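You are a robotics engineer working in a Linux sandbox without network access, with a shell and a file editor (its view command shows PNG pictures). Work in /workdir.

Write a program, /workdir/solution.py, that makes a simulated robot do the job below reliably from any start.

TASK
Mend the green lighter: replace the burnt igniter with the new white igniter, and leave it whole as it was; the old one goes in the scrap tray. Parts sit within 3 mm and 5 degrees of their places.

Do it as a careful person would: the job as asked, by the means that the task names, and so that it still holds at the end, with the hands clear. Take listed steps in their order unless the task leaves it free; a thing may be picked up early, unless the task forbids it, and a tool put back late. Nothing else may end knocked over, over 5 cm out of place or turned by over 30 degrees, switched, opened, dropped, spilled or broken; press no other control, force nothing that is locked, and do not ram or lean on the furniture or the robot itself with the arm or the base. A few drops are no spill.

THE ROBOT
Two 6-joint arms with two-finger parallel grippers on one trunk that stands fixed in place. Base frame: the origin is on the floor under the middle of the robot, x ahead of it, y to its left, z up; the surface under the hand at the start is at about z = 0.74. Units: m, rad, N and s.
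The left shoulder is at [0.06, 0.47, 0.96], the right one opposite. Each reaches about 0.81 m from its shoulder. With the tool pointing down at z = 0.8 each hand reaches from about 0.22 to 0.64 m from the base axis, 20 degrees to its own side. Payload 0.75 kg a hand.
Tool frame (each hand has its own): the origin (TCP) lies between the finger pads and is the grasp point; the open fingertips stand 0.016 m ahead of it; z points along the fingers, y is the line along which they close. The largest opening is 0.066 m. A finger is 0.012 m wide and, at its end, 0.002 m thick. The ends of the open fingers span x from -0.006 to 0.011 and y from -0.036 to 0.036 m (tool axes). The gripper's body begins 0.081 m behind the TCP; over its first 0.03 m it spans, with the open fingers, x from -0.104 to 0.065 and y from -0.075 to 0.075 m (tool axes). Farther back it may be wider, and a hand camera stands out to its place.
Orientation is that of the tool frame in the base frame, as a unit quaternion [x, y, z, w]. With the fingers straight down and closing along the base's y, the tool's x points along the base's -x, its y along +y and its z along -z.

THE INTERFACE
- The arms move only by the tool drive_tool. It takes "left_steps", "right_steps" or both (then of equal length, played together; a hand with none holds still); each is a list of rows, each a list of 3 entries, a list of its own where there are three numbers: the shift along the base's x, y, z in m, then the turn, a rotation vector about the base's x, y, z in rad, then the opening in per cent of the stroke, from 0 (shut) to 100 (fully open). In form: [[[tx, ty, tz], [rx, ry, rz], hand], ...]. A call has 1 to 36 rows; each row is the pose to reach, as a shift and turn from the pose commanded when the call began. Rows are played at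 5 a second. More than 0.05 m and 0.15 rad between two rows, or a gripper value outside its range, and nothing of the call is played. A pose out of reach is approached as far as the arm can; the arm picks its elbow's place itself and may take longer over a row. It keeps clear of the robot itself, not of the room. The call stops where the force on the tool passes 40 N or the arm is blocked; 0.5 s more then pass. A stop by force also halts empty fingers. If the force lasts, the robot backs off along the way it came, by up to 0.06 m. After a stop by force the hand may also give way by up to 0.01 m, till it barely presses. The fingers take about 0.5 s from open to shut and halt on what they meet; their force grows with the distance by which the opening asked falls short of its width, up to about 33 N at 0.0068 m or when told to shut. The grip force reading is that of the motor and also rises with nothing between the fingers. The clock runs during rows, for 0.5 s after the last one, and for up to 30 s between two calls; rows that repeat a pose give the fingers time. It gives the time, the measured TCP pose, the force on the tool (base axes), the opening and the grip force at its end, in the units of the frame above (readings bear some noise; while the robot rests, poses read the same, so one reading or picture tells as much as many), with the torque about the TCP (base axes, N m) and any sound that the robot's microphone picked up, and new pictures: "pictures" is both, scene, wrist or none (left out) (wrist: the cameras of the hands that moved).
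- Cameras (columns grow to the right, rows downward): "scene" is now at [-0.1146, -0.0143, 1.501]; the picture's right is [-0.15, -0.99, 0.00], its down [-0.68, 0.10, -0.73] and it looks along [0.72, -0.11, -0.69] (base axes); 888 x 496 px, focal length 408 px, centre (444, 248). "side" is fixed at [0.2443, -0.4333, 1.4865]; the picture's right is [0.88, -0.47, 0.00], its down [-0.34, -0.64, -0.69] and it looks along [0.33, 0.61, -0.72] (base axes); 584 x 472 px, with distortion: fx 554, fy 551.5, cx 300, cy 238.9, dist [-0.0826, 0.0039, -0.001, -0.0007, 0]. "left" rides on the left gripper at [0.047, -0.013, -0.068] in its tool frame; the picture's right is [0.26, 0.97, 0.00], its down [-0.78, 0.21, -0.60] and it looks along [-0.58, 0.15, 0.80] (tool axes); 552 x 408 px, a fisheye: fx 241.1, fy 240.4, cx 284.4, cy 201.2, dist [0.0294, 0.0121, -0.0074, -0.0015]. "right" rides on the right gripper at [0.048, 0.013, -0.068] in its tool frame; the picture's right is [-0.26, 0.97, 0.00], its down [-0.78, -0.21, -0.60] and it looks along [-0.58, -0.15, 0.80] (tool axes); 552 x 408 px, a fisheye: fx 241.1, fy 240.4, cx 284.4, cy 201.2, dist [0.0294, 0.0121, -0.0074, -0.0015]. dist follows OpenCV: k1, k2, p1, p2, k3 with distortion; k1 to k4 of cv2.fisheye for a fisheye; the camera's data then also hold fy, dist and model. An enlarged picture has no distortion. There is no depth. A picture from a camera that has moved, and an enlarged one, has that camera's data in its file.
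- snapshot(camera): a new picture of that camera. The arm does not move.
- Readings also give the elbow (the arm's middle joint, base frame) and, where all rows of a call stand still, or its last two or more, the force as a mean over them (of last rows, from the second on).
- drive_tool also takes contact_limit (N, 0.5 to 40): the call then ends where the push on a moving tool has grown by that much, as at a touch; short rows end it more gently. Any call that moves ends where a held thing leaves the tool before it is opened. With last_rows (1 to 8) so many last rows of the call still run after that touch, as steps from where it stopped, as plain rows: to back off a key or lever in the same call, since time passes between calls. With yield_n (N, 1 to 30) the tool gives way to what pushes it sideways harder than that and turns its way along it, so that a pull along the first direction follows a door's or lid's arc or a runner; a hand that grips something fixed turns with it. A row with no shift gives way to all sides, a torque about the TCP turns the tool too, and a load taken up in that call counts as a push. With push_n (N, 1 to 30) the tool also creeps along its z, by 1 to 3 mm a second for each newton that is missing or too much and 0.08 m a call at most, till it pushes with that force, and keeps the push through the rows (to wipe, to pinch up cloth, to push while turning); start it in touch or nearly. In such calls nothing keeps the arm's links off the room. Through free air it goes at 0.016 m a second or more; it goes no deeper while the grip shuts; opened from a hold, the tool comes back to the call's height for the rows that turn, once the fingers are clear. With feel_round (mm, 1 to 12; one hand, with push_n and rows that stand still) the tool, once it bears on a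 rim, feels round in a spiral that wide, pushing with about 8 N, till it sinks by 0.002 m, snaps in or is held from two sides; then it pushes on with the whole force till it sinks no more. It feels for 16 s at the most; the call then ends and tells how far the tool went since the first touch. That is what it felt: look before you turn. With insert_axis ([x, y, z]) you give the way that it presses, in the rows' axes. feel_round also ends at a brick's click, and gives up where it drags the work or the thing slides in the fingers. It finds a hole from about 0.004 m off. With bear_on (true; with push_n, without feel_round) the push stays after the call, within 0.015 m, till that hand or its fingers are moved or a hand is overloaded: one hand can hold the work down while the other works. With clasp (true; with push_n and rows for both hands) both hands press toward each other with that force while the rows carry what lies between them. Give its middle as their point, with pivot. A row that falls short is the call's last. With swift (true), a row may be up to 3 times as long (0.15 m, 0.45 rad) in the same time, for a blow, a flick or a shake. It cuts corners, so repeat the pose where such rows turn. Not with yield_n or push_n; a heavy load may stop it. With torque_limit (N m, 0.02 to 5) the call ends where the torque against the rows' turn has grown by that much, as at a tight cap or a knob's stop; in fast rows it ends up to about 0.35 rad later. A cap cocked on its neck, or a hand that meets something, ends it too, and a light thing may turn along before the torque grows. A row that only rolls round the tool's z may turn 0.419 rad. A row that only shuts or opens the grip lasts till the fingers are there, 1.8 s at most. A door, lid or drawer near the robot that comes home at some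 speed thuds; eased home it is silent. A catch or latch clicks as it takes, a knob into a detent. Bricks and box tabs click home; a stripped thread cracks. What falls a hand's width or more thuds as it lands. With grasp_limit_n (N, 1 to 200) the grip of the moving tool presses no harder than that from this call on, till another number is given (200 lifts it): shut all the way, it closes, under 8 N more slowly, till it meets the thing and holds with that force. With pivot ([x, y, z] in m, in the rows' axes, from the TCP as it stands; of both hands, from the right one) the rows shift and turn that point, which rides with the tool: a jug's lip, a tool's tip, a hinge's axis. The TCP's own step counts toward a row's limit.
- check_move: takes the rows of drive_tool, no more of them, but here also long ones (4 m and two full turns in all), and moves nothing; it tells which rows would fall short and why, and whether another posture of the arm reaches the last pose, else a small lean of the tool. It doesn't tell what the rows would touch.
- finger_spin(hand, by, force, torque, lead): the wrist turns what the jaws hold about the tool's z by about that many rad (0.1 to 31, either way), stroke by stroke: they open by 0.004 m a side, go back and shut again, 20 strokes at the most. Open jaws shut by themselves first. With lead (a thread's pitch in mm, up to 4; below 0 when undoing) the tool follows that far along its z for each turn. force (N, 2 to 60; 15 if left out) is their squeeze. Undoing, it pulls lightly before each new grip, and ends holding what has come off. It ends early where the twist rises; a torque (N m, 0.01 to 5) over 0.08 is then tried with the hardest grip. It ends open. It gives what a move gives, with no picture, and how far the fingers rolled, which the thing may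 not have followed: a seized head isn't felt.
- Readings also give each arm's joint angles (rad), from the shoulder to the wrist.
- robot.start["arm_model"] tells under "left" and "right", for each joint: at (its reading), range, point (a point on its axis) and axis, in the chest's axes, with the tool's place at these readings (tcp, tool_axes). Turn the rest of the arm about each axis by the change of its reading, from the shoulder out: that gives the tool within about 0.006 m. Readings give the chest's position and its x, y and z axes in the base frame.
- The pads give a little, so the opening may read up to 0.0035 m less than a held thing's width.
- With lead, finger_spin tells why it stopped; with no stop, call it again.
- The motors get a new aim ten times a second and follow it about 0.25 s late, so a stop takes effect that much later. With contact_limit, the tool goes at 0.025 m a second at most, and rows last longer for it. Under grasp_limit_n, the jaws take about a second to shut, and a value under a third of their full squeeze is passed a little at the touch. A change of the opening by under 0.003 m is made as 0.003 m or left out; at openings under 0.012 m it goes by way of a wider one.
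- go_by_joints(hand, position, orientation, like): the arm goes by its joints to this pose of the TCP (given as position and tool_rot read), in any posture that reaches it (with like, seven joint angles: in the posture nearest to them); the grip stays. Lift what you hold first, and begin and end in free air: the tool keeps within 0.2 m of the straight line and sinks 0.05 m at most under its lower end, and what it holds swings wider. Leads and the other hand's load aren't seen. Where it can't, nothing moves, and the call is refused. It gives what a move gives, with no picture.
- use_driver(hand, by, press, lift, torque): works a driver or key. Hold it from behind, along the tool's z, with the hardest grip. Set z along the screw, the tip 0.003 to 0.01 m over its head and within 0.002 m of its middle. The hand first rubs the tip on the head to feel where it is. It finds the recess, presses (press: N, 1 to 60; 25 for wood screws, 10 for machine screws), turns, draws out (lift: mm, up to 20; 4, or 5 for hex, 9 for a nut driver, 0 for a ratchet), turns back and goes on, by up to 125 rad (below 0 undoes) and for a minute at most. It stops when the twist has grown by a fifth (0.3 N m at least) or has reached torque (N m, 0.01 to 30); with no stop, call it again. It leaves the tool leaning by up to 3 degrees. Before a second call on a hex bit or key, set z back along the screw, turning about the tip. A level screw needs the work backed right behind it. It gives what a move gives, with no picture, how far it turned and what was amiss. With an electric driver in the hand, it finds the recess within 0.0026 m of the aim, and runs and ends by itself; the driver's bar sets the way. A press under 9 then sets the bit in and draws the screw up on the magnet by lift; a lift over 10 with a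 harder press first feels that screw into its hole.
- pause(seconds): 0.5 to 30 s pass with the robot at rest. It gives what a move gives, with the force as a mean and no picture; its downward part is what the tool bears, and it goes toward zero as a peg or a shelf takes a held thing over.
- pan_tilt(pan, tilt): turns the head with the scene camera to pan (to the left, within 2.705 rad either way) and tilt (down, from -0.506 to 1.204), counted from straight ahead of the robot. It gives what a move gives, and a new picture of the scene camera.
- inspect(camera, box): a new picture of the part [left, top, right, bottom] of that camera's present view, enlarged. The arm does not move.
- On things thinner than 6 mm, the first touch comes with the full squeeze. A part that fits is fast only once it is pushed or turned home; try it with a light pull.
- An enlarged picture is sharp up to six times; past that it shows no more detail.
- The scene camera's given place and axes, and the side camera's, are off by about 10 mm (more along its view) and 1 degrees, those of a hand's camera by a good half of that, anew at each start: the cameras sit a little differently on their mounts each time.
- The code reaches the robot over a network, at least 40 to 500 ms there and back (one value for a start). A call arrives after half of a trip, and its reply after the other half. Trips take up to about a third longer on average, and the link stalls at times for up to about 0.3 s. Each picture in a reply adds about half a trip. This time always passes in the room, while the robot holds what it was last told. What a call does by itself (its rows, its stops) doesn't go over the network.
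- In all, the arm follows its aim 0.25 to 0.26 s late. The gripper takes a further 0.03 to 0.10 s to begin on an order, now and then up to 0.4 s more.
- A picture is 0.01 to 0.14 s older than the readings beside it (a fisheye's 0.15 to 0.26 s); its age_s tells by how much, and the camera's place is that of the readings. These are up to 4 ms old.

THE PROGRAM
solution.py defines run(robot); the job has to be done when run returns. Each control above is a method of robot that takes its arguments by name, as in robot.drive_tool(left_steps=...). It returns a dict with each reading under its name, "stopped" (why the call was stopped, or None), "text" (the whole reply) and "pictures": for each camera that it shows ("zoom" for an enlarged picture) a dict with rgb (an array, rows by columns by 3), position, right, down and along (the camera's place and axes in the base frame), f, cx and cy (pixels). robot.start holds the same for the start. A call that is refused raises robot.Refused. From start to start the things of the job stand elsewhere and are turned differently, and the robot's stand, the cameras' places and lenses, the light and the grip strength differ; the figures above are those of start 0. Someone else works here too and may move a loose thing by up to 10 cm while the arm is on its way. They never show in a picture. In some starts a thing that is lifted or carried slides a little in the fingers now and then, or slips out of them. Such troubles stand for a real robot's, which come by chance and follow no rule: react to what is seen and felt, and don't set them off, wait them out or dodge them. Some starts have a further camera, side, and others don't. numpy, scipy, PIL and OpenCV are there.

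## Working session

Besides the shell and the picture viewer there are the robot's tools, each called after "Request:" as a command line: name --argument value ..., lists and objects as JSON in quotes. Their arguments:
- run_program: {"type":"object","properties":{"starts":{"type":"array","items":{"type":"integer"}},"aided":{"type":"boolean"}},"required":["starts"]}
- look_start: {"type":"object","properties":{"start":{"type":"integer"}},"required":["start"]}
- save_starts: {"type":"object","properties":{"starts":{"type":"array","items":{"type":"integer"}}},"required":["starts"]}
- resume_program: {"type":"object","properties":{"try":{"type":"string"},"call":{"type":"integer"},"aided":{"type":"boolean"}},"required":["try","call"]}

Start 0 reads:
time_s: 0.0
left_position: [0.3609, 0.2633, 1.0886]
left_tool_rot: [0.0, 1.0, 0.003, -0.004]
left_contact_force: [0.6, -1.0, -0.5]
left_moment: [-0.02, 0.0, 0.02]
left_grip_width: 0.0659
left_finger_force: 0.1
left_joint angles: [0.602, 0.031, 0.0, 1.438, 0.0, 1.682, 0.602]
left_elbow: [0.1171, 0.4311, 1.258]
right_position: [0.2866, -0.0444, 1.0596]
right_tool_rot: [-0.001, 1.0, -0.005, -0.003]
right_contact_force: [-0.2, -0.1, 0.3]
right_moment: [-0.02, 0.01, 0.01]
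right_grip_width: 0.0659
right_finger_force: 0.1
right_joint angles: [1.08, 0.476, 0.0, 0.894, 0.002, 1.785, 1.079]
right_elbow: [0.15, -0.302, 1.199]
chest position: [0.0002, -0.0001, 0.9601]
chest axes: [[1.0, 0.0004, 0.0], [-0.0004, 1.0, 0.0], [0.0, 0.0, 1.0]]
head pan, tilt: [-0.154, 0.757]
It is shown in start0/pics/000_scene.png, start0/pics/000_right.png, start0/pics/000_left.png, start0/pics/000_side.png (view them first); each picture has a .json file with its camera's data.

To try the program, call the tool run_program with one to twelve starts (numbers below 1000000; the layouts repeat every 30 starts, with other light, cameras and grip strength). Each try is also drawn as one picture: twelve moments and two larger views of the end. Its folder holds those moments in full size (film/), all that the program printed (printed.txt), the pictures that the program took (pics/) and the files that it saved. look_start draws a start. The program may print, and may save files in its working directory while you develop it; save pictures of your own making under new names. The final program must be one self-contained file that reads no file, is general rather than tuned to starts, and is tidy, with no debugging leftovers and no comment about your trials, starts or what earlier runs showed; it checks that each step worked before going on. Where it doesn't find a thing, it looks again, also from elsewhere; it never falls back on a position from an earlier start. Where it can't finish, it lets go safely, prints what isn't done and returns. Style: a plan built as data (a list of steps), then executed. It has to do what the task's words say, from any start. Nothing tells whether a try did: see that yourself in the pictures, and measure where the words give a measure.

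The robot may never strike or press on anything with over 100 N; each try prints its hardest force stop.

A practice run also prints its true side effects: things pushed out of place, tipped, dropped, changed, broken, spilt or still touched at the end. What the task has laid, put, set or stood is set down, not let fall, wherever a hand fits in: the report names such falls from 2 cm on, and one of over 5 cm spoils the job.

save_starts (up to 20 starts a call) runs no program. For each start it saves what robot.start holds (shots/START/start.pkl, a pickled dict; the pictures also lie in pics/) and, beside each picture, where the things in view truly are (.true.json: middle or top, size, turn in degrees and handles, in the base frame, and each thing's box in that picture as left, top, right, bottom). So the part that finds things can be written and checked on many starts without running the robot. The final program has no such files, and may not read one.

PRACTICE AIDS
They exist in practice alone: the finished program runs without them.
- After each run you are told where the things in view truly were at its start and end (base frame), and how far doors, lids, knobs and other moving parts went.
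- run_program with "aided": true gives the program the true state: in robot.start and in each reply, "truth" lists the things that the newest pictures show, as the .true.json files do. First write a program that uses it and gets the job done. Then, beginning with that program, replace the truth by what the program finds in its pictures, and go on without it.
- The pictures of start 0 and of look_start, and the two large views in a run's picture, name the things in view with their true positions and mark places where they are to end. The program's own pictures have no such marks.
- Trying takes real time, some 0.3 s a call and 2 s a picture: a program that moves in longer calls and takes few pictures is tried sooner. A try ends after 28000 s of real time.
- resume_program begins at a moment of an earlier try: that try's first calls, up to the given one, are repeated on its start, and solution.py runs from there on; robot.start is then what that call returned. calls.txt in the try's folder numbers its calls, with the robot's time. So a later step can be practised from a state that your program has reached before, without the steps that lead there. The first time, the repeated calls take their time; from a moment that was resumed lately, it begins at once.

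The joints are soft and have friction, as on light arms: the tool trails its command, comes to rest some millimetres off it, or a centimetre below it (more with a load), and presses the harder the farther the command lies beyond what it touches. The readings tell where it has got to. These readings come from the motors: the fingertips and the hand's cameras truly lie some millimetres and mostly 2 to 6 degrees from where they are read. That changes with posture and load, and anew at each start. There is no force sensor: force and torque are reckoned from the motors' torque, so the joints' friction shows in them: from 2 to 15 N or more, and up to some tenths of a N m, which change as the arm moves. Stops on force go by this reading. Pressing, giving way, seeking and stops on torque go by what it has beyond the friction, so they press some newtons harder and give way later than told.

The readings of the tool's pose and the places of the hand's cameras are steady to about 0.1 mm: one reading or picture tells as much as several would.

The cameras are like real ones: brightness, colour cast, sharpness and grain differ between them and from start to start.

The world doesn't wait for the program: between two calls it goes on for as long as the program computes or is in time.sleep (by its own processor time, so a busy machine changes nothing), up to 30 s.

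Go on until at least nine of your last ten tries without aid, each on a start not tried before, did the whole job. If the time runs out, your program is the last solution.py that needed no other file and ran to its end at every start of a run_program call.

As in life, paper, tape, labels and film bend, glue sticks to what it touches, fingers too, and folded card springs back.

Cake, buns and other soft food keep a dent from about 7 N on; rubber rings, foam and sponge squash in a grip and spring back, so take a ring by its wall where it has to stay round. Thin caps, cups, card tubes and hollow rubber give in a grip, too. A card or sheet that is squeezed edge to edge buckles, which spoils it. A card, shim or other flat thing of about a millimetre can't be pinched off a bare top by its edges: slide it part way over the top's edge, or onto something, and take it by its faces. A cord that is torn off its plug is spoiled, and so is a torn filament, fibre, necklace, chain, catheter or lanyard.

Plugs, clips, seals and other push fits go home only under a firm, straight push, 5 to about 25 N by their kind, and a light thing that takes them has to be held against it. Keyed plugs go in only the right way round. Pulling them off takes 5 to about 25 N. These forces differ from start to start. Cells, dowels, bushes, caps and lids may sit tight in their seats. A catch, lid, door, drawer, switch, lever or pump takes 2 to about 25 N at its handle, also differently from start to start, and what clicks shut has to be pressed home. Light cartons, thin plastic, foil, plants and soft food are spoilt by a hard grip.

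```bash
cd /workdir; ls -laR . | head -60; nproc; free -g; python3 -V; pip list 2>/dev/null
```

```text
.:
total 16
drwxr-xr-x  4 agent agent 4096 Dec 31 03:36 .
drwxr-xr-x 22 root  root  4096 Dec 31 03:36 ..
drwxr-xr-x  2 agent agent 4096 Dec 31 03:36 pics
drwxr-xr-x  3 agent agent 4096 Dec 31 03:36 start0

./pics:
total 8
drwxr-xr-x 2 agent agent 4096 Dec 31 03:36 .
drwxr-xr-x 4 agent agent 4096 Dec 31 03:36 ..

./start0:
total 12
drwxr-xr-x 3 agent agent 4096 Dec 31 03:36 .
drwxr-xr-x 4 agent agent 4096 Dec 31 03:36 ..
drwxr-xr-x 2 agent agent 4096 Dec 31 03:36 pics

./start0/pics:
total 1508
drwxr-xr-x 2 agent agent   4096 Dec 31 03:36 .
drwxr-xr-x 3 agent agent   4096 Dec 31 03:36 ..
-rw-r--r-- 1 agent agent    275 Jan  1  1970 000_left.json
-rw-r--r-- 1 agent agent 305935 Jan  1  1970 000_left.png
-rw-r--r-- 1 agent agent    277 Jan  1  1970 000_right.json
-rw-r--r-- 1 agent agent 275518 Jan  1  1970 000_right.png
-rw-r--r-- 1 agent agent    200 Jan  1  1970 000_scene.json
-rw-r--r-- 1 agent agent 515428 Jan  1  1970 000_scene.png
-rw-r--r-- 1 agent agent    277 Jan  1  1970 000_side.json
-rw-r--r-- 1 agent agent 416892 Jan  1  1970 000_side.png
2
               total        used        free      shared  buff/cache   available
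Mem:               3           0           3           0           0           3
Swap:              0           0           0
Python 3.13.15
```

View /workdir/start0/pics/000_scene.png

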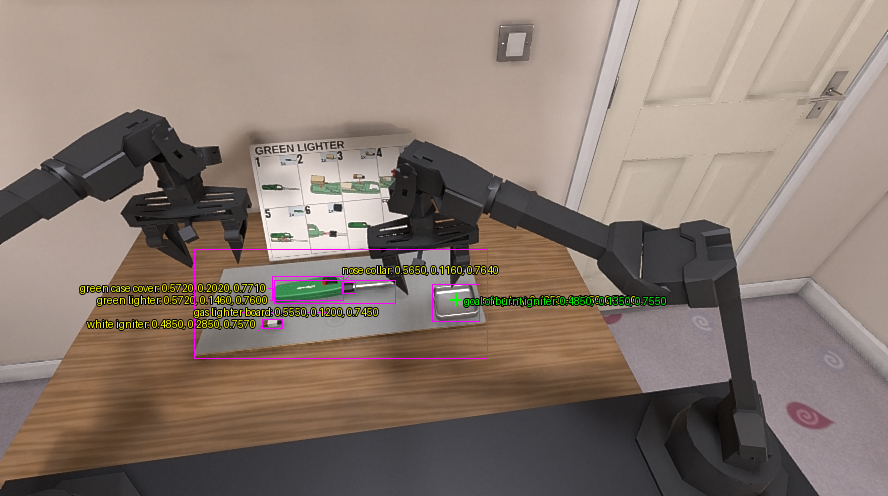

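View /workdir/start0/pics/000_right.png

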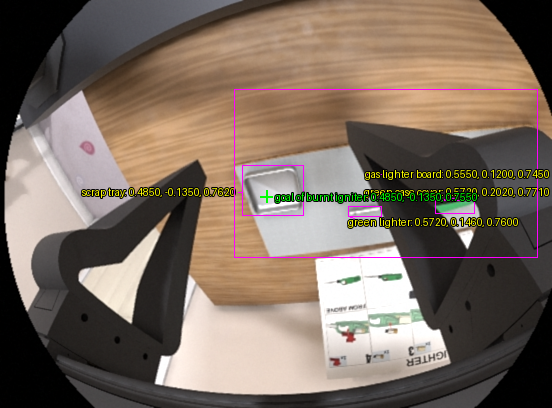

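View /workdir/start0/pics/000_left.png

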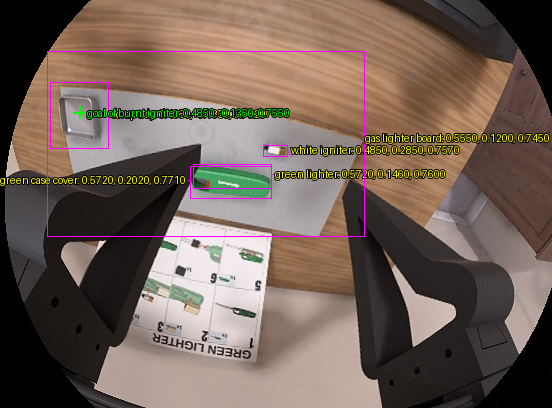

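View /workdir/start0/pics/000_side.png

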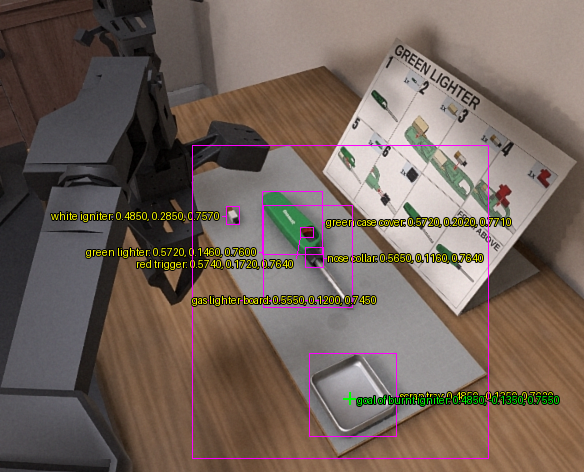

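Request:
save_starts --starts '[0,1,2,3,4,5,6,7,8,9,10,11,12,13,14,15,16,17,18,19]'

```text
shots/0: start.pkl, pics/000_scene.true.json, pics/000_right.true.json, pics/000_left.true.json, pics/000_side.true.json
shots/1: start.pkl, pics/000_scene.true.json, pics/000_right.true.json, pics/000_left.true.json, pics/000_side.true.json
shots/2: start.pkl, pics/000_scene.true.json, pics/000_right.true.json, pics/000_left.true.json, pics/000_side.true.json
shots/3: start.pkl, pics/000_scene.true.json, pics/000_right.true.json, pics/000_left.true.json, pics/000_side.true.json
shots/4: start.pkl, pics/000_scene.true.json, pics/000_right.true.json, pics/000_left.true.json, pics/000_side.true.json
shots/5: start.pkl, pics/000_scene.true.json, pics/000_right.true.json, pics/000_left.true.json, pics/000_side.true.json
shots/6: start.pkl, pics/000_scene.true.json, pics/000_right.true.json, pics/000_left.true.json, pics/000_side.true.json
shots/7: start.pkl, pics/000_scene.true.json, pics/000_right.true.json, pics/000_left.true.json, pics/000_side.true.json
shots/8: start.pkl, pics/000_scene.true.json, pics/000_right.true.json, pics/000_left.true.json, pics/000_side.true.json
shots/9: start.pkl, pics/000_scene.true.json, pics/000_right.true.json, pics/000_left.true.json, pics/000_side.true.json
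shots/10: start.pkl, pics/000_scene.true.json, pics/000_right.true.json, pics/000_left.true.json, pics/000_side.true.json
shots/11: start.pkl, pics/000_scene.true.json, pics/000_right.true.json, pics/000_left.true.json, pics/000_side.true.json
shots/12: start.pkl, pics/000_scene.true.json, pics/000_right.true.json, pics/000_left.true.json, pics/000_side.true.json
shots/13: start.pkl, pics/000_scene.true.json, pics/000_right.true.json, pics/000_left.true.json, pics/000_side.true.json
shots/14: start.pkl, pics/000_scene.true.json, pics/000_right.true.json, pics/000_left.true.json, pics/000_side.true.json
shots/15: start.pkl, pics/000_scene.true.json, pics/000_right.true.json, pics/000_left.true.json, pics/000_side.true.json
shots/16: start.pkl, pics/000_scene.true.json, pics/000_right.true.json, pics/000_left.true.json, pics/000_side.true.json
shots/17: start.pkl, pics/000_scene.true.json, pics/000_right.true.json, pics/000_left.true.json, pics/000_side.true.json
shots/18: start.pkl, pics/000_scene.true.json, pics/000_right.true.json, pics/000_left.true.json, pics/000_side.true.json
shots/19: start.pkl, pics/000_scene.true.json, pics/000_right.true.json, pics/000_left.true.json, pics/000_side.true.json
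```

```bash
cd /workdir; cat start0/pics/*.json; python3 -c "
import numpy, scipy, PIL, cv2; print(numpy.__version__, scipy.__version__, PIL.__version__, cv2.__version__)
import pkgutil; print([m.name for m in pkgutil.iter_modules() if 'site-packages' in str(m.module_finder)])"
```

```text
{"position": [0.3138, 0.2503, 1.1564], "right": [-0.2571, 0.9664, 0.0066], "down": [0.7813, 0.2038, 0.5899], "along": [0.5687, 0.1569, -0.8074], "f": 241.1, "cx": 284.4, "cy": 201.2, "fy": 240.4, "dist": [0.0294, 0.0121, -0.0074, -0.0015], "model": "fisheye", "age_s": 0.179}{"position": [0.2392, -0.0311, 1.1271], "right": [0.2543, 0.967, -0.0137], "down": [0.7804, -0.1968, 0.5936], "along": [0.5713, -0.1616, -0.8047], "f": 241.1, "cx": 284.4, "cy": 201.2, "fy": 240.4, "dist": [0.0294, 0.0121, -0.0074, -0.0015], "model": "fisheye", "age_s": 0.175}{"position": [-0.1146, -0.0143, 1.501], "right": [-0.1522, -0.9884, 0.0], "down": [-0.6794, 0.1046, -0.7262], "along": [0.7178, -0.1105, -0.6874], "f": 408.0, "cx": 444.0, "cy": 248.0, "age_s": 0.033}{"position": [0.2443, -0.4333, 1.4865], "right": [0.8808, -0.4734, 0.0], "down": [-0.3432, -0.6386, -0.6887], "along": [0.3261, 0.6067, -0.725], "f": 554.0, "cx": 300.0, "cy": 238.9, "fy": 551.5, "dist": [-0.0826, 0.0039, -0.001, -0.0007, 0], "model": "radial", "age_s": 0.032}2.3.5 1.16.1 12.3.0 4.12.0
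['OpenGL', 'PIL', 'absl', 'etils', 'fsspec', 'glfw', 'importlib_resources', 'mujoco', 'numpy', 'scipy', 'typing_extensions', 'zipp']
```

```bash
cd /workdir; ls shots/0 shots/0/pics; cat shots/0/pics/000_side.true.json; echo; cat shots/0/pics/000_scene.true.json; python3 -c "
import pickle
d=pickle.load(open('shots/0/start.pkl','rb'))
for k,v in d.items():
    if k=='pictures':
        for c,p in v.items(): print(c,{a:(b if a!='rgb' else b.shape) for a,b in p.items()})
    else: print(k,':',v)
"
```

```text
shots/0:
pics
start.pkl

shots/0/pics:
000_left.json
000_left.png
000_left.true.json
000_right.json
000_right.png
000_right.true.json
000_scene.json
000_scene.png
000_scene.true.json
000_side.json
000_side.png
000_side.true.json
{"time_s": 0.0, "things": [{"name": "white igniter", "centre": [0.485, 0.285, 0.757], "size": [0.041, 0.012, 0.012], "yaw": -90.0, "tilt": 0, "foot_top_z": [0.751, 0.763], "box": [226, 206, 239, 224]}, {"name": "red trigger", "centre": [0.574, 0.172, 0.764], "size": [0.047, 0.031, 0.015], "yaw": -90.0, "tilt": 0, "foot_top_z": [0.757, 0.772], "box": [300, 227, 313, 237]}, {"name": "green case cover", "centre": [0.572, 0.202, 0.771], "size": [0.182, 0.054, 0.013], "yaw": -90.0, "tilt": 0, "foot_top_z": [0.764, 0.777], "box": [262, 191, 322, 254]}, {"name": "nose collar", "centre": [0.565, 0.116, 0.764], "size": [0.024, 0.024, 0.026], "yaw": 88.0, "tilt": 90, "foot_top_z": [0.752, 0.776], "box": [305, 247, 323, 267]}, {"name": "scrap tray", "top": [0.485, -0.135, 0.755], "size": [0.094, 0.084], "yaw": -90.0}, {"name": "scrap tray", "centre": [0.485, -0.135, 0.762], "size": [0.1, 0.09, 0.022], "yaw": -90.0, "tilt": 0, "foot_top_z": [0.751, 0.773], "box": [309, 353, 396, 436]}, {"name": "green lighter", "centre": [0.572, 0.146, 0.76], "size": [0.294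, 0.054, 0.018], "yaw": -90.0, "tilt": 0, "foot_top_z": [0.751, 0.769], "box": [263, 205, 352, 307]}, {"name": "gas lighter board", "centre": [0.555, 0.12, 0.745], "size": [0.64, 0.26, 0.011], "yaw": -90.0, "tilt": 0, "foot_top_z": [0.74, 0.751], "box": [192, 145, 488, 458]}]}
{"time_s": 0.0, "things": [{"name": "white igniter", "centre": [0.485, 0.285, 0.757], "size": [0.041, 0.012, 0.012], "yaw": -90.0, "tilt": 0, "foot_top_z": [0.751, 0.763], "box": [262, 319, 282, 328]}, {"name": "red trigger", "centre": [0.574, 0.172, 0.764], "size": [0.047, 0.031, 0.015], "yaw": -90.0, "tilt": 0, "foot_top_z": [0.757, 0.772]}, {"name": "green case cover", "centre": [0.572, 0.202, 0.771], "size": [0.182, 0.054, 0.013], "yaw": -90.0, "tilt": 0, "foot_top_z": [0.764, 0.777], "box": [272, 276, 343, 300]}, {"name": "nose collar", "centre": [0.565, 0.116, 0.764], "size": [0.024, 0.024, 0.026], "yaw": 88.0, "tilt": 90, "foot_top_z": [0.752, 0.776], "box": [342, 282, 355, 293]}, {"name": "scrap tray", "top": [0.485, -0.135, 0.755], "size": [0.094, 0.084], "yaw": -90.0}, {"name": "scrap tray", "centre": [0.485, -0.135, 0.762], "size": [0.1, 0.09, 0.022], "yaw": -90.0, "tilt": 0, "foot_top_z": [0.751, 0.773], "box": [432, 284, 479, 321]}, {"name": "green lighter", "centre": [0.572, 0.146, 0.76], "size": [0.294, 0.054, 0.018], "yaw": -90.0, "tilt": 0, "foot_top_z": [0.751, 0.769], "box": [274, 280, 395, 303]}, {"name": "gas lighter board", "centre": [0.555, 0.12, 0.745], "size": [0.64, 0.26, 0.011], "yaw": -90.0, "tilt": 0, "foot_top_z": [0.74, 0.751], "box": [194, 249, 487, 358]}]}stopped : None
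text : time_s: 0.0
left_position: [0.3609, 0.2633, 1.0886]
left_tool_rot: [0.0, 1.0, 0.003, -0.004]
left_contact_force: [0.6, -1.0, -0.5]
left_moment: [-0.02, 0.0, 0.02]
left_grip_width: 0.0659
left_finger_force: 0.1
left_joint angles: [0.602, 0.031, 0.0, 1.438, 0.0, 1.682, 0.602]
left_elbow: [0.1171, 0.4311, 1.258]
right_position: [0.2866, -0.0444, 1.0596]
right_tool_rot: [-0.001, 1.0, -0.005, -0.003]
right_contact_force: [-0.2, -0.1, 0.3]
right_moment: [-0.02, 0.01, 0.01]
right_grip_width: 0.0659
right_finger_force: 0.1
right_joint angles: [1.08, 0.476, 0.0, 0.894, 0.002, 1.785, 1.079]
right_elbow: [0.15, -0.302, 1.199]
chest position: [0.0002, -0.0001, 0.9601]
chest axes: [[1.0, 0.0004, 0.0], [-0.0004, 1.0, 0.0], [0.0, 0.0, 1.0]]
head pan, tilt: [-0.154, 0.757]
time_s : 0.0
left_position : [0.3609, 0.2633, 1.0886]
left_tool_rot : [0.0, 1.0, 0.003, -0.004]
left_contact_force : [0.6, -1.0, -0.5]
left_moment : [-0.02, 0.0, 0.02]
left_grip_width : 0.0659
left_finger_force : 0.1
left_joint angles : [0.602, 0.031, 0.0, 1.438, 0.0, 1.682, 0.602]
left_elbow : [0.1171, 0.4311, 1.258]
right_position : [0.2866, -0.0444, 1.0596]
right_tool_rot : [-0.001, 1.0, -0.005, -0.003]
right_contact_force : [-0.2, -0.1, 0.3]
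right_moment : [-0.02, 0.01, 0.01]
right_grip_width : 0.0659
right_finger_force : 0.1
right_joint angles : [1.08, 0.476, 0.0, 0.894, 0.002, 1.785, 1.079]
right_elbow : [0.15, -0.302, 1.199]
chest position : [0.0002, -0.0001, 0.9601]
chest axes : [[1.0, 0.0004, 0.0], [-0.0004, 1.0, 0.0], [0.0, 0.0, 1.0]]
head pan, tilt : [-0.154, 0.757]
scene {'position': array([-0.1146, -0.0143,  1.501 ]), 'right': array([-0.1522, -0.9884,  0.    ]), 'down': array([-0.6794,  0.1046, -0.7262]), 'along': array([ 0.7178, -0.1105, -0.6874]), 'f': 408.0, 'cx': 444.0, 'cy': 248.0, 'age_s': 0.033, 'rgb': (496, 888, 3)}
right {'position': array([ 0.2392, -0.0311,  1.1271]), 'right': array([ 0.2543,  0.967 , -0.0137]), 'down': array([ 0.7804, -0.1968,  0.5936]), 'along': array([ 0.5713, -0.1616, -0.8047]), 'f': 241.1, 'cx': 284.4, 'cy': 201.2, 'fy': 240.4, 'dist': array([ 0.0294,  0.0121, -0.0074, -0.0015]), 'model': 'fisheye', 'age_s': 0.175, 'rgb': (408, 552, 3)}
left {'position': array([0.3138, 0.2503, 1.1564]), 'right': array([-0.2571,  0.9664,  0.0066]), 'down': array([0.7813, 0.2038, 0.5899]), 'along': array([ 0.5687,  0.1569, -0.8074]), 'f': 241.1, 'cx': 284.4, 'cy': 201.2, 'fy': 240.4, 'dist': array([ 0.0294,  0.0121, -0.0074, -0.0015]), 'model': 'fisheye', 'age_s': 0.179, 'rgb': (408, 552, 3)}
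side {'position': array([ 0.2443, -0.4333,  1.4865]), 'right': array([ 0.8808, -0.4734,  0.    ]), 'down': array([-0.3432, -0.6386, -0.6887]), 'along': array([ 0.3261,  0.6067, -0.725 ]), 'f': 554.0, 'cx': 300.0, 'cy': 238.9, 'fy': 551.5, 'dist': array([-0.0826,  0.0039, -0.001 , -0.0007,  0.    ]), 'model': 'radial', 'age_s': 0.032, 'rgb': (472, 584, 3)}
arm_model : {'left': {'at': [0.60214, 0.03176, 0.00017, 1.43798, 0.00087, 1.68285, 0.60161], 'range': [[-3.05433, 3.05433], [-1.81514, 1.22173], [0.0, 0.0], [0.03491, 3.10669], [-3.05433, 3.05433], [-1.8326, 2.19911], [-3.05433, 3.05433]], 'point': [[0.06, 0.47, -0.0481], [0.06, 0.47, 0.0], [0.06, 0.47, 0.0], [0.1169, 0.4309, 0.298], [0.2809, 0.3182, 0.3182], [0.3629, 0.2619, 0.3282], [0.3619, 0.2624, 0.2235]], 'axis': [[0.0, 0.0, -1.0], [0.5664, 0.8241, 0.0], [0.0, 0.0, 0.0], [0.5664, 0.8241, 0.0], [-0.8199, 0.5635, -0.1009], [0.5665, 0.8241, -0.0008], [0.0095, -0.0055, 0.9999]], 'slides': [False, False, False, False, False, False, False], 'tcp': [0.361, 0.263, 0.1285], 'tool_axes': [[-1.0, -0.0003, 0.0087], [-0.0002, 1.0, 0.0055], [-0.0087, 0.0055, -0.9999]]}, 'right': {'at': [1.08106, 0.47665, 0.0, 0.89274, 0.00087, 1.78477, 1.07914], 'range': [[-3.05433, 3.05433], [-1.81514, 1.22173], [0.0, 0.0], [0.03491, 3.10669], [-3.05433, 3.05433], [-1.8326, 2.19911], [-3.05433, 3.05433]], 'point': [[0.06, -0.47, -0.048], [0.06, -0.47, 0.0], [0.06, -0.47, 0.0], [0.1496, -0.3018, 0.2392], [0.2418, -0.1289, 0.2792], [0.2879, -0.0424, 0.2992], [0.2872, -0.0436, 0.1945]], 'axis': [[0.0, 0.0, 1.0], [-0.8825, 0.4704, 0.0], [0.0, 0.0, 0.0], [-0.8825, 0.4704, 0.0], [0.4609, 0.8646, 0.2], [-0.8825, 0.4702, 0.0009], [-0.0067, -0.0107, -0.9999]], 'slides': [False, False, False, False, False, False, False], 'tcp': [0.2866, -0.0446, 0.0995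], 'tool_axes': [[-1.0, -0.0012, 0.0059], [-0.0013, 0.9999, -0.0107], [-0.0059, -0.0107, -0.9999]]}}
```

```bash
cd /workdir; python3 -c "
import pickle,json,glob
for s in range(20):
    d=pickle.load(open(f'shots/{s}/start.pkl','rb'))
    th={}
    for f in glob.glob(f'shots/{s}/pics/*.true.json'):
        for t in json.load(open(f))['things']:
            if 'centre' in t: th[t['name']]=t
    print(s,d['left_position'],d['right_position'],d['head pan, tilt'],d['chest position'],list(d['pictures']), [ (p['rgb'].shape,p['f']) for p in d['pictures'].values()])
    for n,t in sorted(th.items()): print('    ',n,t['centre'],t['size'],t['yaw'],t['tilt'])
"
python3 -c "
from PIL import Image
ims=[Image.open(f'/workdir/shots/{s}/pics/000_scene.png') for s in range(12)]
W=Image.new('RGB',(3*666,4*372))
for i,im in enumerate(ims): W.paste(im.resize((666,372)),((i%3)*666,(i//3)*372))
W.save('/tmp/m.png')"
```

```text
0 [0.3609, 0.2633, 1.0886] [0.2866, -0.0444, 1.0596] [-0.154, 0.757] [0.0002, -0.0001, 0.9601] ['scene', 'right', 'left', 'side'] [((496, 888, 3), 408.0), ((408, 552, 3), 241.1), ((408, 552, 3), 241.1), ((472, 584, 3), 554.0)]
     gas lighter board [0.555, 0.12, 0.745] [0.64, 0.26, 0.011] -90.0 0
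     green case cover [0.572, 0.202, 0.771] [0.182, 0.054, 0.013] -90.0 0
     green lighter [0.572, 0.146, 0.76] [0.294, 0.054, 0.018] -90.0 0
     nose collar [0.565, 0.116, 0.764] [0.024, 0.024, 0.026] 88.0 90
     red trigger [0.574, 0.172, 0.764] [0.047, 0.031, 0.015] -90.0 0
     scrap tray [0.485, -0.135, 0.762] [0.1, 0.09, 0.022] -90.0 0
     white igniter [0.485, 0.285, 0.757] [0.041, 0.012, 0.012] -90.0 0
1 [0.3752, 0.313, 1.0059] [0.3526, -0.0303, 0.9904] [-0.051, 0.929] [-0.0001, 0.0, 0.96] ['scene', 'right', 'left', 'side'] [((496, 888, 3), 367.0), ((408, 552, 3), 241.1), ((408, 552, 3), 241.1), ((472, 584, 3), 598.8)]
     gas lighter board [0.555, 0.12, 0.745] [0.64, 0.26, 0.011] -90.0 0
     green case cover [0.572, 0.202, 0.771] [0.182, 0.054, 0.013] -90.0 0
     green lighter [0.572, 0.146, 0.76] [0.294, 0.054, 0.018] -90.0 0
     nose collar [0.565, 0.116, 0.764] [0.024, 0.024, 0.026] 88.0 90
     scrap tray [0.485, -0.135, 0.762] [0.1, 0.09, 0.022] -90.0 0
     white igniter [0.485, 0.284, 0.757] [0.041, 0.012, 0.012] -90.0 0
2 [0.3402, 0.3359, 1.0559] [0.353, -0.0268, 0.9854] [0.365, 0.857] [0.0, -0.0, 0.96] ['scene', 'right', 'left', 'side'] [((496, 888, 3), 341.9), ((408, 552, 3), 241.1), ((408, 552, 3), 241.1), ((472, 584, 3), 598.8)]
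     gas lighter board [0.555, 0.12, 0.745] [0.64, 0.26, 0.011] -90.0 0
     green case cover [0.572, 0.202, 0.771] [0.182, 0.054, 0.013] -90.0 0
     green lighter [0.572, 0.146, 0.76] [0.294, 0.054, 0.018] -90.0 0
     nose collar [0.565, 0.116, 0.764] [0.024, 0.024, 0.026] 88.0 90
     scrap tray [0.485, -0.135, 0.762] [0.1, 0.09, 0.022] -90.0 0
     white igniter [0.485, 0.284, 0.757] [0.041, 0.012, 0.012] -90.0 0
3 [0.4185, 0.3649, 1.0915] [0.3537, -0.0068, 0.9608] [-0.188, 0.766] [0.0, -0.0, 0.96] ['scene', 'right', 'left', 'side'] [((496, 888, 3), 376.5), ((408, 552, 3), 241.1), ((408, 552, 3), 241.1), ((472, 584, 3), 522.0)]
     gas lighter board [0.555, 0.12, 0.745] [0.64, 0.26, 0.011] -90.0 0
     green case cover [0.572, 0.202, 0.771] [0.182, 0.054, 0.013] -90.0 0
     green lighter [0.572, 0.146, 0.76] [0.294, 0.054, 0.018] -90.0 0
     nose collar [0.565, 0.116, 0.764] [0.024, 0.024, 0.026] 88.0 90
     red trigger [0.574, 0.172, 0.764] [0.047, 0.031, 0.015] -90.0 0
     scrap tray [0.485, -0.135, 0.762] [0.1, 0.09, 0.022] -90.0 0
     white igniter [0.485, 0.285, 0.757] [0.041, 0.012, 0.012] -90.0 0
4 [0.3796, 0.268, 1.019] [0.3456, -0.0739, 0.9622] [0.108, 0.705] [-0.0002, -0.0001, 0.9601] ['scene', 'right', 'left', 'side'] [((496, 888, 3), 377.2), ((408, 552, 3), 241.1), ((408, 552, 3), 241.1), ((472, 584, 3), 556.3)]
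     gas lighter board [0.555, 0.12, 0.745] [0.64, 0.26, 0.011] -90.0 0
     green case cover [0.572, 0.202, 0.771] [0.182, 0.054, 0.013] -90.0 0
     green lighter [0.572, 0.146, 0.76] [0.294, 0.054, 0.018] -90.0 0
     nose collar [0.565, 0.116, 0.764] [0.024, 0.024, 0.026] 88.0 90
     scrap tray [0.485, -0.135, 0.762] [0.1, 0.09, 0.022] -90.0 0
     white igniter [0.485, 0.285, 0.757] [0.041, 0.012, 0.012] -90.0 0
5 [0.4011, 0.2821, 1.0482] [0.3512, -0.0397, 0.9623] [0.169, 0.944] [-0.0, -0.0002, 0.9598] ['scene', 'right', 'left', 'side'] [((496, 888, 3), 325.3), ((408, 552, 3), 241.1), ((408, 552, 3), 241.1), ((472, 584, 3), 598.8)]
     gas lighter board [0.555, 0.12, 0.745] [0.64, 0.26, 0.011] -90.0 0
     green case cover [0.572, 0.202, 0.771] [0.182, 0.054, 0.013] -90.0 0
     green lighter [0.572, 0.146, 0.76] [0.294, 0.054, 0.018] -90.0 0
     nose collar [0.565, 0.116, 0.764] [0.024, 0.024, 0.026] 88.0 90
     red trigger [0.575, 0.171, 0.764] [0.047, 0.031, 0.015] -90.0 0
     scrap tray [0.485, -0.135, 0.762] [0.1, 0.09, 0.022] -90.0 0
     white igniter [0.485, 0.284, 0.757] [0.041, 0.012, 0.012] -90.0 0
6 [0.423, 0.3821, 0.9949] [0.3514, -0.0396, 0.9616] [0.241, 0.925] [-0.0001, -0.0002, 0.96] ['scene', 'right', 'left', 'side'] [((496, 888, 3), 402.3), ((408, 552, 3), 241.1), ((408, 552, 3), 241.1), ((472, 584, 3), 598.8)]
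     gas lighter board [0.555, 0.12, 0.745] [0.64, 0.26, 0.011] -90.0 0
     green case cover [0.572, 0.202, 0.771] [0.182, 0.054, 0.013] -90.0 0
     green lighter [0.572, 0.146, 0.76] [0.294, 0.054, 0.018] -90.0 0
     nose collar [0.565, 0.116, 0.764] [0.024, 0.024, 0.026] 88.0 90
     red trigger [0.575, 0.171, 0.764] [0.047, 0.031, 0.015] -90.0 0
     scrap tray [0.485, -0.135, 0.762] [0.1, 0.09, 0.022] -90.0 0
     white igniter [0.485, 0.284, 0.757] [0.041, 0.012, 0.012] -90.0 0
7 [0.3749, 0.3061, 1.0186] [0.3529, -0.0272, 0.9609] [0.321, 0.979] [0.0, -0.0001, 0.96] ['scene', 'right', 'left', 'side'] [((496, 888, 3), 336.7), ((408, 552, 3), 241.1), ((408, 552, 3), 241.1), ((472, 584, 3), 527.5)]
     gas lighter board [0.555, 0.12, 0.745] [0.64, 0.26, 0.011] -90.0 0
     green case cover [0.572, 0.202, 0.771] [0.182, 0.054, 0.013] -90.0 0
     green lighter [0.572, 0.146, 0.76] [0.294, 0.054, 0.018] -90.0 0
     nose collar [0.565, 0.116, 0.764] [0.024, 0.024, 0.026] 88.0 90
     red trigger [0.575, 0.171, 0.764] [0.047, 0.031, 0.015] -90.0 0
     scrap tray [0.485, -0.135, 0.762] [0.1, 0.09, 0.022] -90.0 0
     white igniter [0.485, 0.284, 0.757] [0.041, 0.012, 0.012] -90.0 0
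8 [0.3964, 0.295, 1.0691] [0.3534, -0.0093, 0.9613] [0.209, 0.721] [-0.0002, 0.0002, 0.96] ['scene', 'right', 'left', 'side'] [((496, 888, 3), 300.4), ((408, 552, 3), 241.1), ((408, 552, 3), 241.1), ((472, 584, 3), 526.7)]
     gas lighter board [0.555, 0.12, 0.745] [0.64, 0.26, 0.011] -90.0 0
     green case cover [0.572, 0.202, 0.771] [0.182, 0.054, 0.013] -90.0 0
     green lighter [0.572, 0.146, 0.76] [0.294, 0.054, 0.018] -90.0 0
     nose collar [0.565, 0.116, 0.764] [0.024, 0.024, 0.026] 88.0 90
     red trigger [0.575, 0.171, 0.764] [0.047, 0.031, 0.015] -90.0 0
     scrap tray [0.485, -0.135, 0.762] [0.1, 0.09, 0.022] -90.0 0
     white igniter [0.485, 0.284, 0.757] [0.041, 0.012, 0.012] -90.0 0
9 [0.3301, 0.2563, 1.0478] [0.3492, -0.0543, 0.9623] [0.145, 0.962] [0.0001, 0.0001, 0.96] ['scene', 'right', 'left', 'side'] [((496, 888, 3), 308.9), ((408, 552, 3), 241.1), ((408, 552, 3), 241.1), ((472, 584, 3), 543.1)]
     gas lighter board [0.555, 0.12, 0.745] [0.64, 0.26, 0.011] -90.0 0
     green case cover [0.572, 0.202, 0.771] [0.182, 0.054, 0.013] -90.0 0
     green lighter [0.572, 0.146, 0.76] [0.294, 0.054, 0.018] -90.0 0
     nose collar [0.565, 0.116, 0.764] [0.024, 0.024, 0.026] 88.0 90
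     red trigger [0.574, 0.172, 0.764] [0.047, 0.031, 0.015] -90.0 0
     scrap tray [0.485, -0.135, 0.762] [0.1, 0.09, 0.022] -90.0 0
     white igniter [0.485, 0.285, 0.757] [0.041, 0.012, 0.012] -90.0 0
10 [0.4387, 0.359, 0.999] [0.3528, -0.0255, 0.9615] [0.457, 1.075] [-0.0, -0.0001, 0.96] ['scene', 'right', 'left', 'side'] [((496, 888, 3), 331.5), ((408, 552, 3), 241.1), ((408, 552, 3), 241.1), ((472, 584, 3), 598.8)]
     gas lighter board [0.555, 0.12, 0.745] [0.64, 0.26, 0.011] -90.0 0
     green case cover [0.572, 0.202, 0.771] [0.182, 0.054, 0.013] -90.0 0
     green lighter [0.572, 0.146, 0.76] [0.294, 0.054, 0.018] -90.0 0
     nose collar [0.565, 0.116, 0.764] [0.024, 0.024, 0.026] 88.0 90
     red trigger [0.574, 0.172, 0.764] [0.047, 0.031, 0.015] -90.0 0
     scrap tray [0.485, -0.135, 0.762] [0.1, 0.09, 0.022] -90.0 0
     white igniter [0.485, 0.285, 0.757] [0.041, 0.012, 0.012] -90.0 0
11 [0.3558, 0.2855, 0.9973] [0.3516, -0.0428, 1.0126] [-0.34, 1.04] [0.0, 0.0001, 0.96] ['scene', 'right', 'left', 'side'] [((496, 888, 3), 299.4), ((408, 552, 3), 241.1), ((408, 552, 3), 241.1), ((472, 584, 3), 549.6)]
     gas lighter board [0.555, 0.12, 0.745] [0.64, 0.26, 0.011] -90.0 0
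     green case cover [0.572, 0.202, 0.771] [0.182, 0.054, 0.013] -90.0 0
     green lighter [0.572, 0.146, 0.76] [0.294, 0.054, 0.018] -90.0 0
     nose collar [0.565, 0.116, 0.764] [0.024, 0.024, 0.026] 88.0 90
     red trigger [0.575, 0.171, 0.764] [0.047, 0.031, 0.015] -90.0 0
     scrap tray [0.485, -0.135, 0.762] [0.1, 0.09, 0.022] -90.0 0
     white igniter [0.485, 0.284, 0.757] [0.041, 0.012, 0.012] -90.0 0
12 [0.3374, 0.311, 1.037] [0.3464, -0.0705, 0.986] [0.119, 0.691] [-0.0, -0.0001, 0.9601] ['scene', 'right', 'left', 'side'] [((496, 888, 3), 379.2), ((408, 552, 3), 241.1), ((408, 552, 3), 241.1), ((472, 584, 3), 535.4)]
     gas lighter board [0.555, 0.12, 0.745] [0.64, 0.26, 0.011] -90.0 0
     green case cover [0.572, 0.202, 0.771] [0.182, 0.054, 0.013] -90.0 0
     green lighter [0.572, 0.146, 0.76] [0.294, 0.054, 0.018] -90.0 0
     nose collar [0.565, 0.116, 0.764] [0.024, 0.024, 0.026] 88.0 90
     red trigger [0.575, 0.171, 0.764] [0.047, 0.031, 0.015] -90.0 0
     scrap tray [0.485, -0.135, 0.762] [0.1, 0.09, 0.022] -90.0 0
     white igniter [0.485, 0.284, 0.757] [0.041, 0.012, 0.012] -90.0 0
13 [0.3871, 0.3087, 1.0102] [0.3512, -0.0431, 0.9624] [-0.164, 0.97] [0.0, 0.0002, 0.9599] ['scene', 'right', 'left', 'side'] [((496, 888, 3), 380.5), ((408, 552, 3), 241.1), ((408, 552, 3), 241.1), ((472, 584, 3), 540.5)]
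     gas lighter board [0.555, 0.12, 0.745] [0.64, 0.26, 0.011] -90.0 0
     green case cover [0.572, 0.202, 0.771] [0.182, 0.054, 0.013] -90.0 0
     green lighter [0.572, 0.146, 0.76] [0.294, 0.054, 0.018] -90.0 0
     nose collar [0.565, 0.116, 0.764] [0.024, 0.024, 0.026] 88.0 90
     red trigger [0.575, 0.171, 0.764] [0.047, 0.031, 0.015] -90.0 0
     scrap tray [0.485, -0.135, 0.762] [0.1, 0.09, 0.022] -90.0 0
     white igniter [0.485, 0.284, 0.757] [0.041, 0.012, 0.012] -90.0 0
14 [0.4043, 0.3864, 1.0742] [0.2881, -0.0342, 1.0481] [0.429, 1.012] [-0.0001, -0.0, 0.9599] ['scene', 'right', 'left', 'side'] [((496, 888, 3), 343.7), ((408, 552, 3), 241.1), ((408, 552, 3), 241.1), ((472, 584, 3), 598.8)]
     gas lighter board [0.555, 0.12, 0.745] [0.64, 0.26, 0.011] -90.0 0
     green case cover [0.572, 0.202, 0.771] [0.182, 0.054, 0.013] -90.0 0
     green lighter [0.572, 0.146, 0.76] [0.294, 0.054, 0.018] -90.0 0
     nose collar [0.565, 0.116, 0.764] [0.024, 0.024, 0.026] 88.0 90
     red trigger [0.575, 0.171, 0.764] [0.047, 0.031, 0.015] -90.0 0
     scrap tray [0.485, -0.135, 0.762] [0.1, 0.09, 0.022] -90.0 0
     white igniter [0.485, 0.284, 0.757] [0.041, 0.012, 0.012] -90.0 0
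15 [0.3275, 0.3241, 0.9879] [0.2873, -0.0378, 1.04] [0.045, 0.895] [0.0001, 0.0001, 0.96] ['scene', 'right', 'left', 'side'] [((496, 888, 3), 338.7), ((408, 552, 3), 241.1), ((408, 552, 3), 241.1), ((472, 584, 3), 551.9)]
     gas lighter board [0.555, 0.12, 0.745] [0.64, 0.26, 0.011] -90.0 0
     green case cover [0.572, 0.202, 0.771] [0.182, 0.054, 0.013] -90.0 0
     green lighter [0.572, 0.146, 0.76] [0.294, 0.054, 0.018] -90.0 0
     nose collar [0.565, 0.116, 0.764] [0.024, 0.024, 0.026] 88.0 90
     red trigger [0.574, 0.172, 0.764] [0.047, 0.031, 0.015] -90.0 0
     scrap tray [0.485, -0.135, 0.762] [0.1, 0.09, 0.022] -90.0 0
     white igniter [0.485, 0.285, 0.757] [0.041, 0.012, 0.012] -90.0 0
16 [0.3393, 0.2454, 1.0851] [0.3534, -0.0054, 0.9613] [0.351, 1.033] [-0.0, -0.0001, 0.96] ['scene', 'right', 'left', 'side'] [((496, 888, 3), 301.9), ((408, 552, 3), 241.1), ((408, 552, 3), 241.1), ((472, 584, 3), 499.6)]
     gas lighter board [0.555, 0.12, 0.745] [0.64, 0.26, 0.011] -90.0 0
     green case cover [0.572, 0.202, 0.771] [0.182, 0.054, 0.013] -90.0 0
     green lighter [0.572, 0.146, 0.76] [0.294, 0.054, 0.018] -90.0 0
     nose collar [0.565, 0.116, 0.764] [0.024, 0.024, 0.026] 88.0 90
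     scrap tray [0.485, -0.135, 0.762] [0.1, 0.09, 0.022] -90.0 0
     white igniter [0.485, 0.285, 0.757] [0.041, 0.012, 0.012] -90.0 0
17 [0.3375, 0.2474, 1.0697] [0.2891, -0.0228, 1.0471] [-0.182, 0.621] [-0.0, -0.0001, 0.96] ['scene', 'right', 'left', 'side'] [((496, 888, 3), 333.6), ((408, 552, 3), 241.1), ((408, 552, 3), 241.1), ((472, 584, 3), 598.8)]
     gas lighter board [0.555, 0.12, 0.745] [0.64, 0.26, 0.011] -90.0 0
     green case cover [0.572, 0.202, 0.771] [0.182, 0.054, 0.013] -90.0 0
     green lighter [0.572, 0.146, 0.76] [0.294, 0.054, 0.018] -90.0 0
     nose collar [0.565, 0.116, 0.764] [0.024, 0.024, 0.026] 88.0 90
     red trigger [0.575, 0.171, 0.764] [0.047, 0.031, 0.015] -90.0 0
     scrap tray [0.485, -0.135, 0.762] [0.1, 0.09, 0.022] -90.0 0
     white igniter [0.485, 0.284, 0.757] [0.041, 0.012, 0.012] -90.0 0
18 [0.4149, 0.2926, 1.0609] [0.3537, -0.0121, 0.9614] [-0.26, 0.826] [0.0001, 0.0001, 0.9599] ['scene', 'right', 'left', 'side'] [((496, 888, 3), 348.7), ((408, 552, 3), 241.1), ((408, 552, 3), 241.1), ((472, 584, 3), 523.4)]
     gas lighter board [0.555, 0.12, 0.745] [0.64, 0.26, 0.011] -90.0 0
     green case cover [0.572, 0.202, 0.771] [0.182, 0.054, 0.013] -90.0 0
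     green lighter [0.572, 0.146, 0.76] [0.294, 0.054, 0.018] -90.0 0
     nose collar [0.565, 0.116, 0.764] [0.024, 0.024, 0.026] 88.0 90
     red trigger [0.574, 0.172, 0.764] [0.047, 0.031, 0.015] -90.0 0
     scrap tray [0.485, -0.135, 0.762] [0.1, 0.09, 0.022] -90.0 0
     white igniter [0.485, 0.285, 0.757] [0.041, 0.012, 0.012] -90.0 0
19 [0.3819, 0.2651, 1.0558] [0.3534, -0.0114, 0.9835] [0.04, 0.869] [0.0001, 0.0002, 0.9601] ['scene', 'right', 'left', 'side'] [((496, 888, 3), 392.3), ((408, 552, 3), 241.1), ((408, 552, 3), 241.1), ((472, 584, 3), 552.1)]
     gas lighter board [0.555, 0.12, 0.745] [0.64, 0.26, 0.011] -90.0 0
     green case cover [0.572, 0.202, 0.771] [0.182, 0.054, 0.013] -90.0 0
     green lighter [0.572, 0.146, 0.76] [0.294, 0.054, 0.018] -90.0 0
     nose collar [0.565, 0.116, 0.764] [0.024, 0.024, 0.026] 88.0 90
     red trigger [0.575, 0.171, 0.764] [0.047, 0.031, 0.015] -90.0 0
     scrap tray [0.485, -0.135, 0.762] [0.1, 0.09, 0.022] -90.0 0
     white igniter [0.485, 0.284, 0.757] [0.041, 0.012, 0.012] -90.0 0
```

View /tmp/m.png

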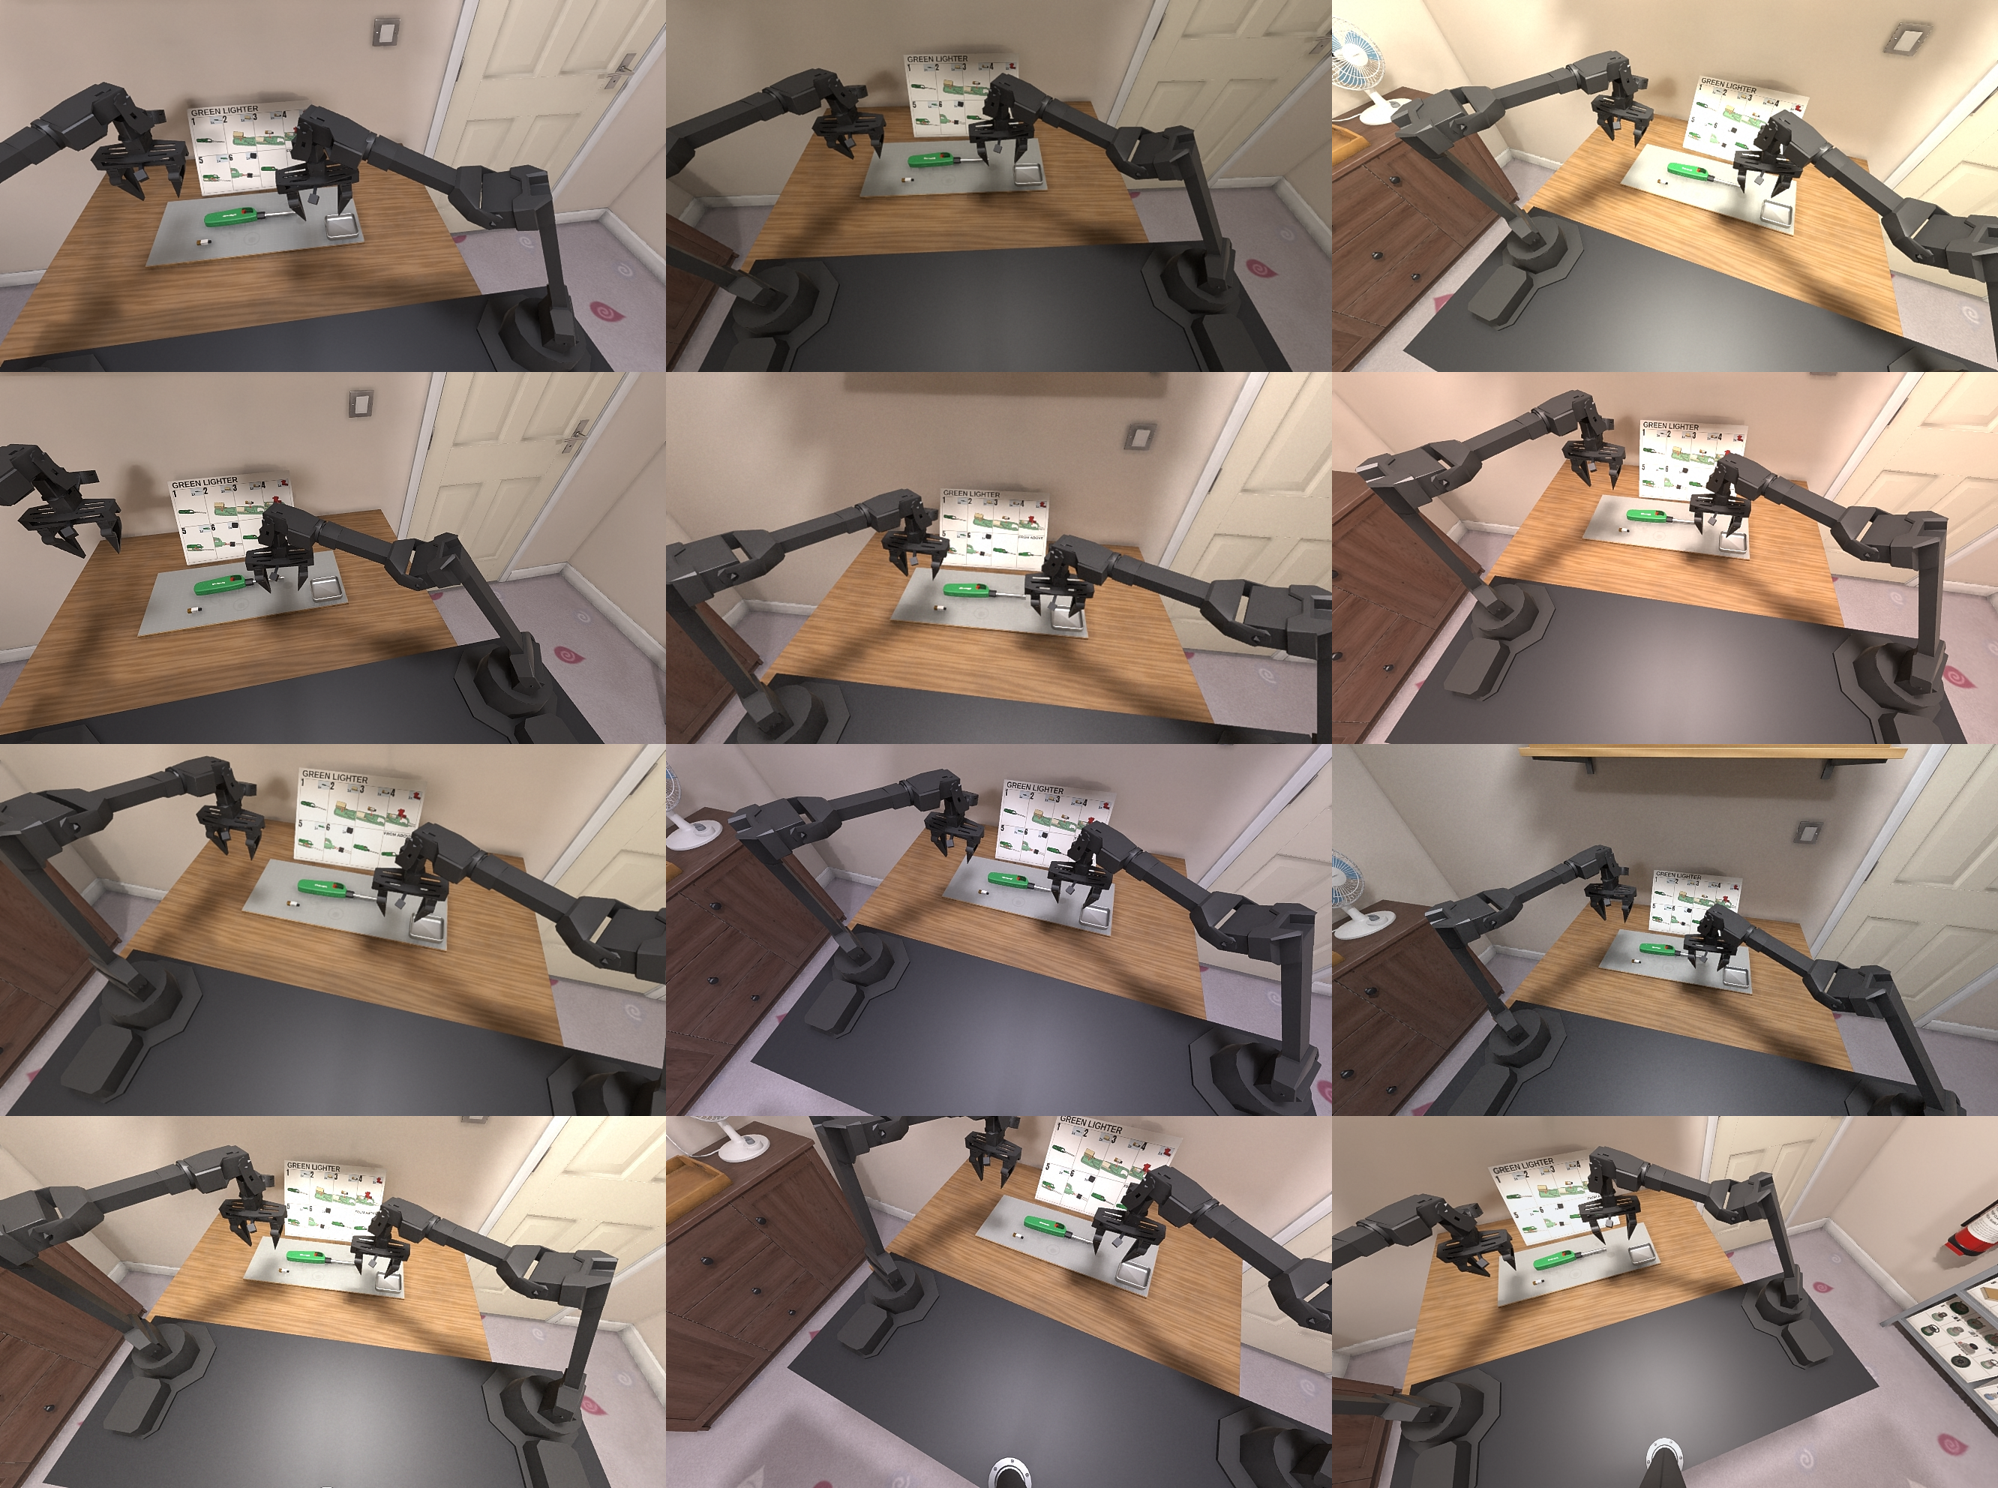

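```bash
cd /workdir; mkdir -p dev; cat > solution.py <<'EOF'
import numpy as np
from PIL import Image
def proj(p, X):
    d=np.array(X)-p['position']; x,y,z=d@p['right'],d@p['down'],d@p['along']
    return p['cx']+p['f']*x/z, p['cy']+p['f']*y/z
def run(robot):
    rows=[[[0,-0.025*i,0.0],[0,0,0],100] for i in range(1,11)]
    lrows=[[[0,0.012*i,0.0],[0,0,0],100] for i in range(1,11)]
    r=robot.drive_tool(right_steps=rows,left_steps=lrows,pictures='scene')
    print(r['text'])
    for box in ([245,125,430,265],[250,140,340,205],[330,135,420,200],[255,195,345,260],[335,190,425,255],[265,262,405,335],[315,270,365,300],[255,312,290,334]):
        r=robot.inspect(camera='scene',box=box)
    print(r['text'])
    for box in ([320,35,580,320],[250,180,360,315],[220,200,250,230]):
        r=robot.inspect(camera='side',box=box)
EOF
```

```text
(no output)
```

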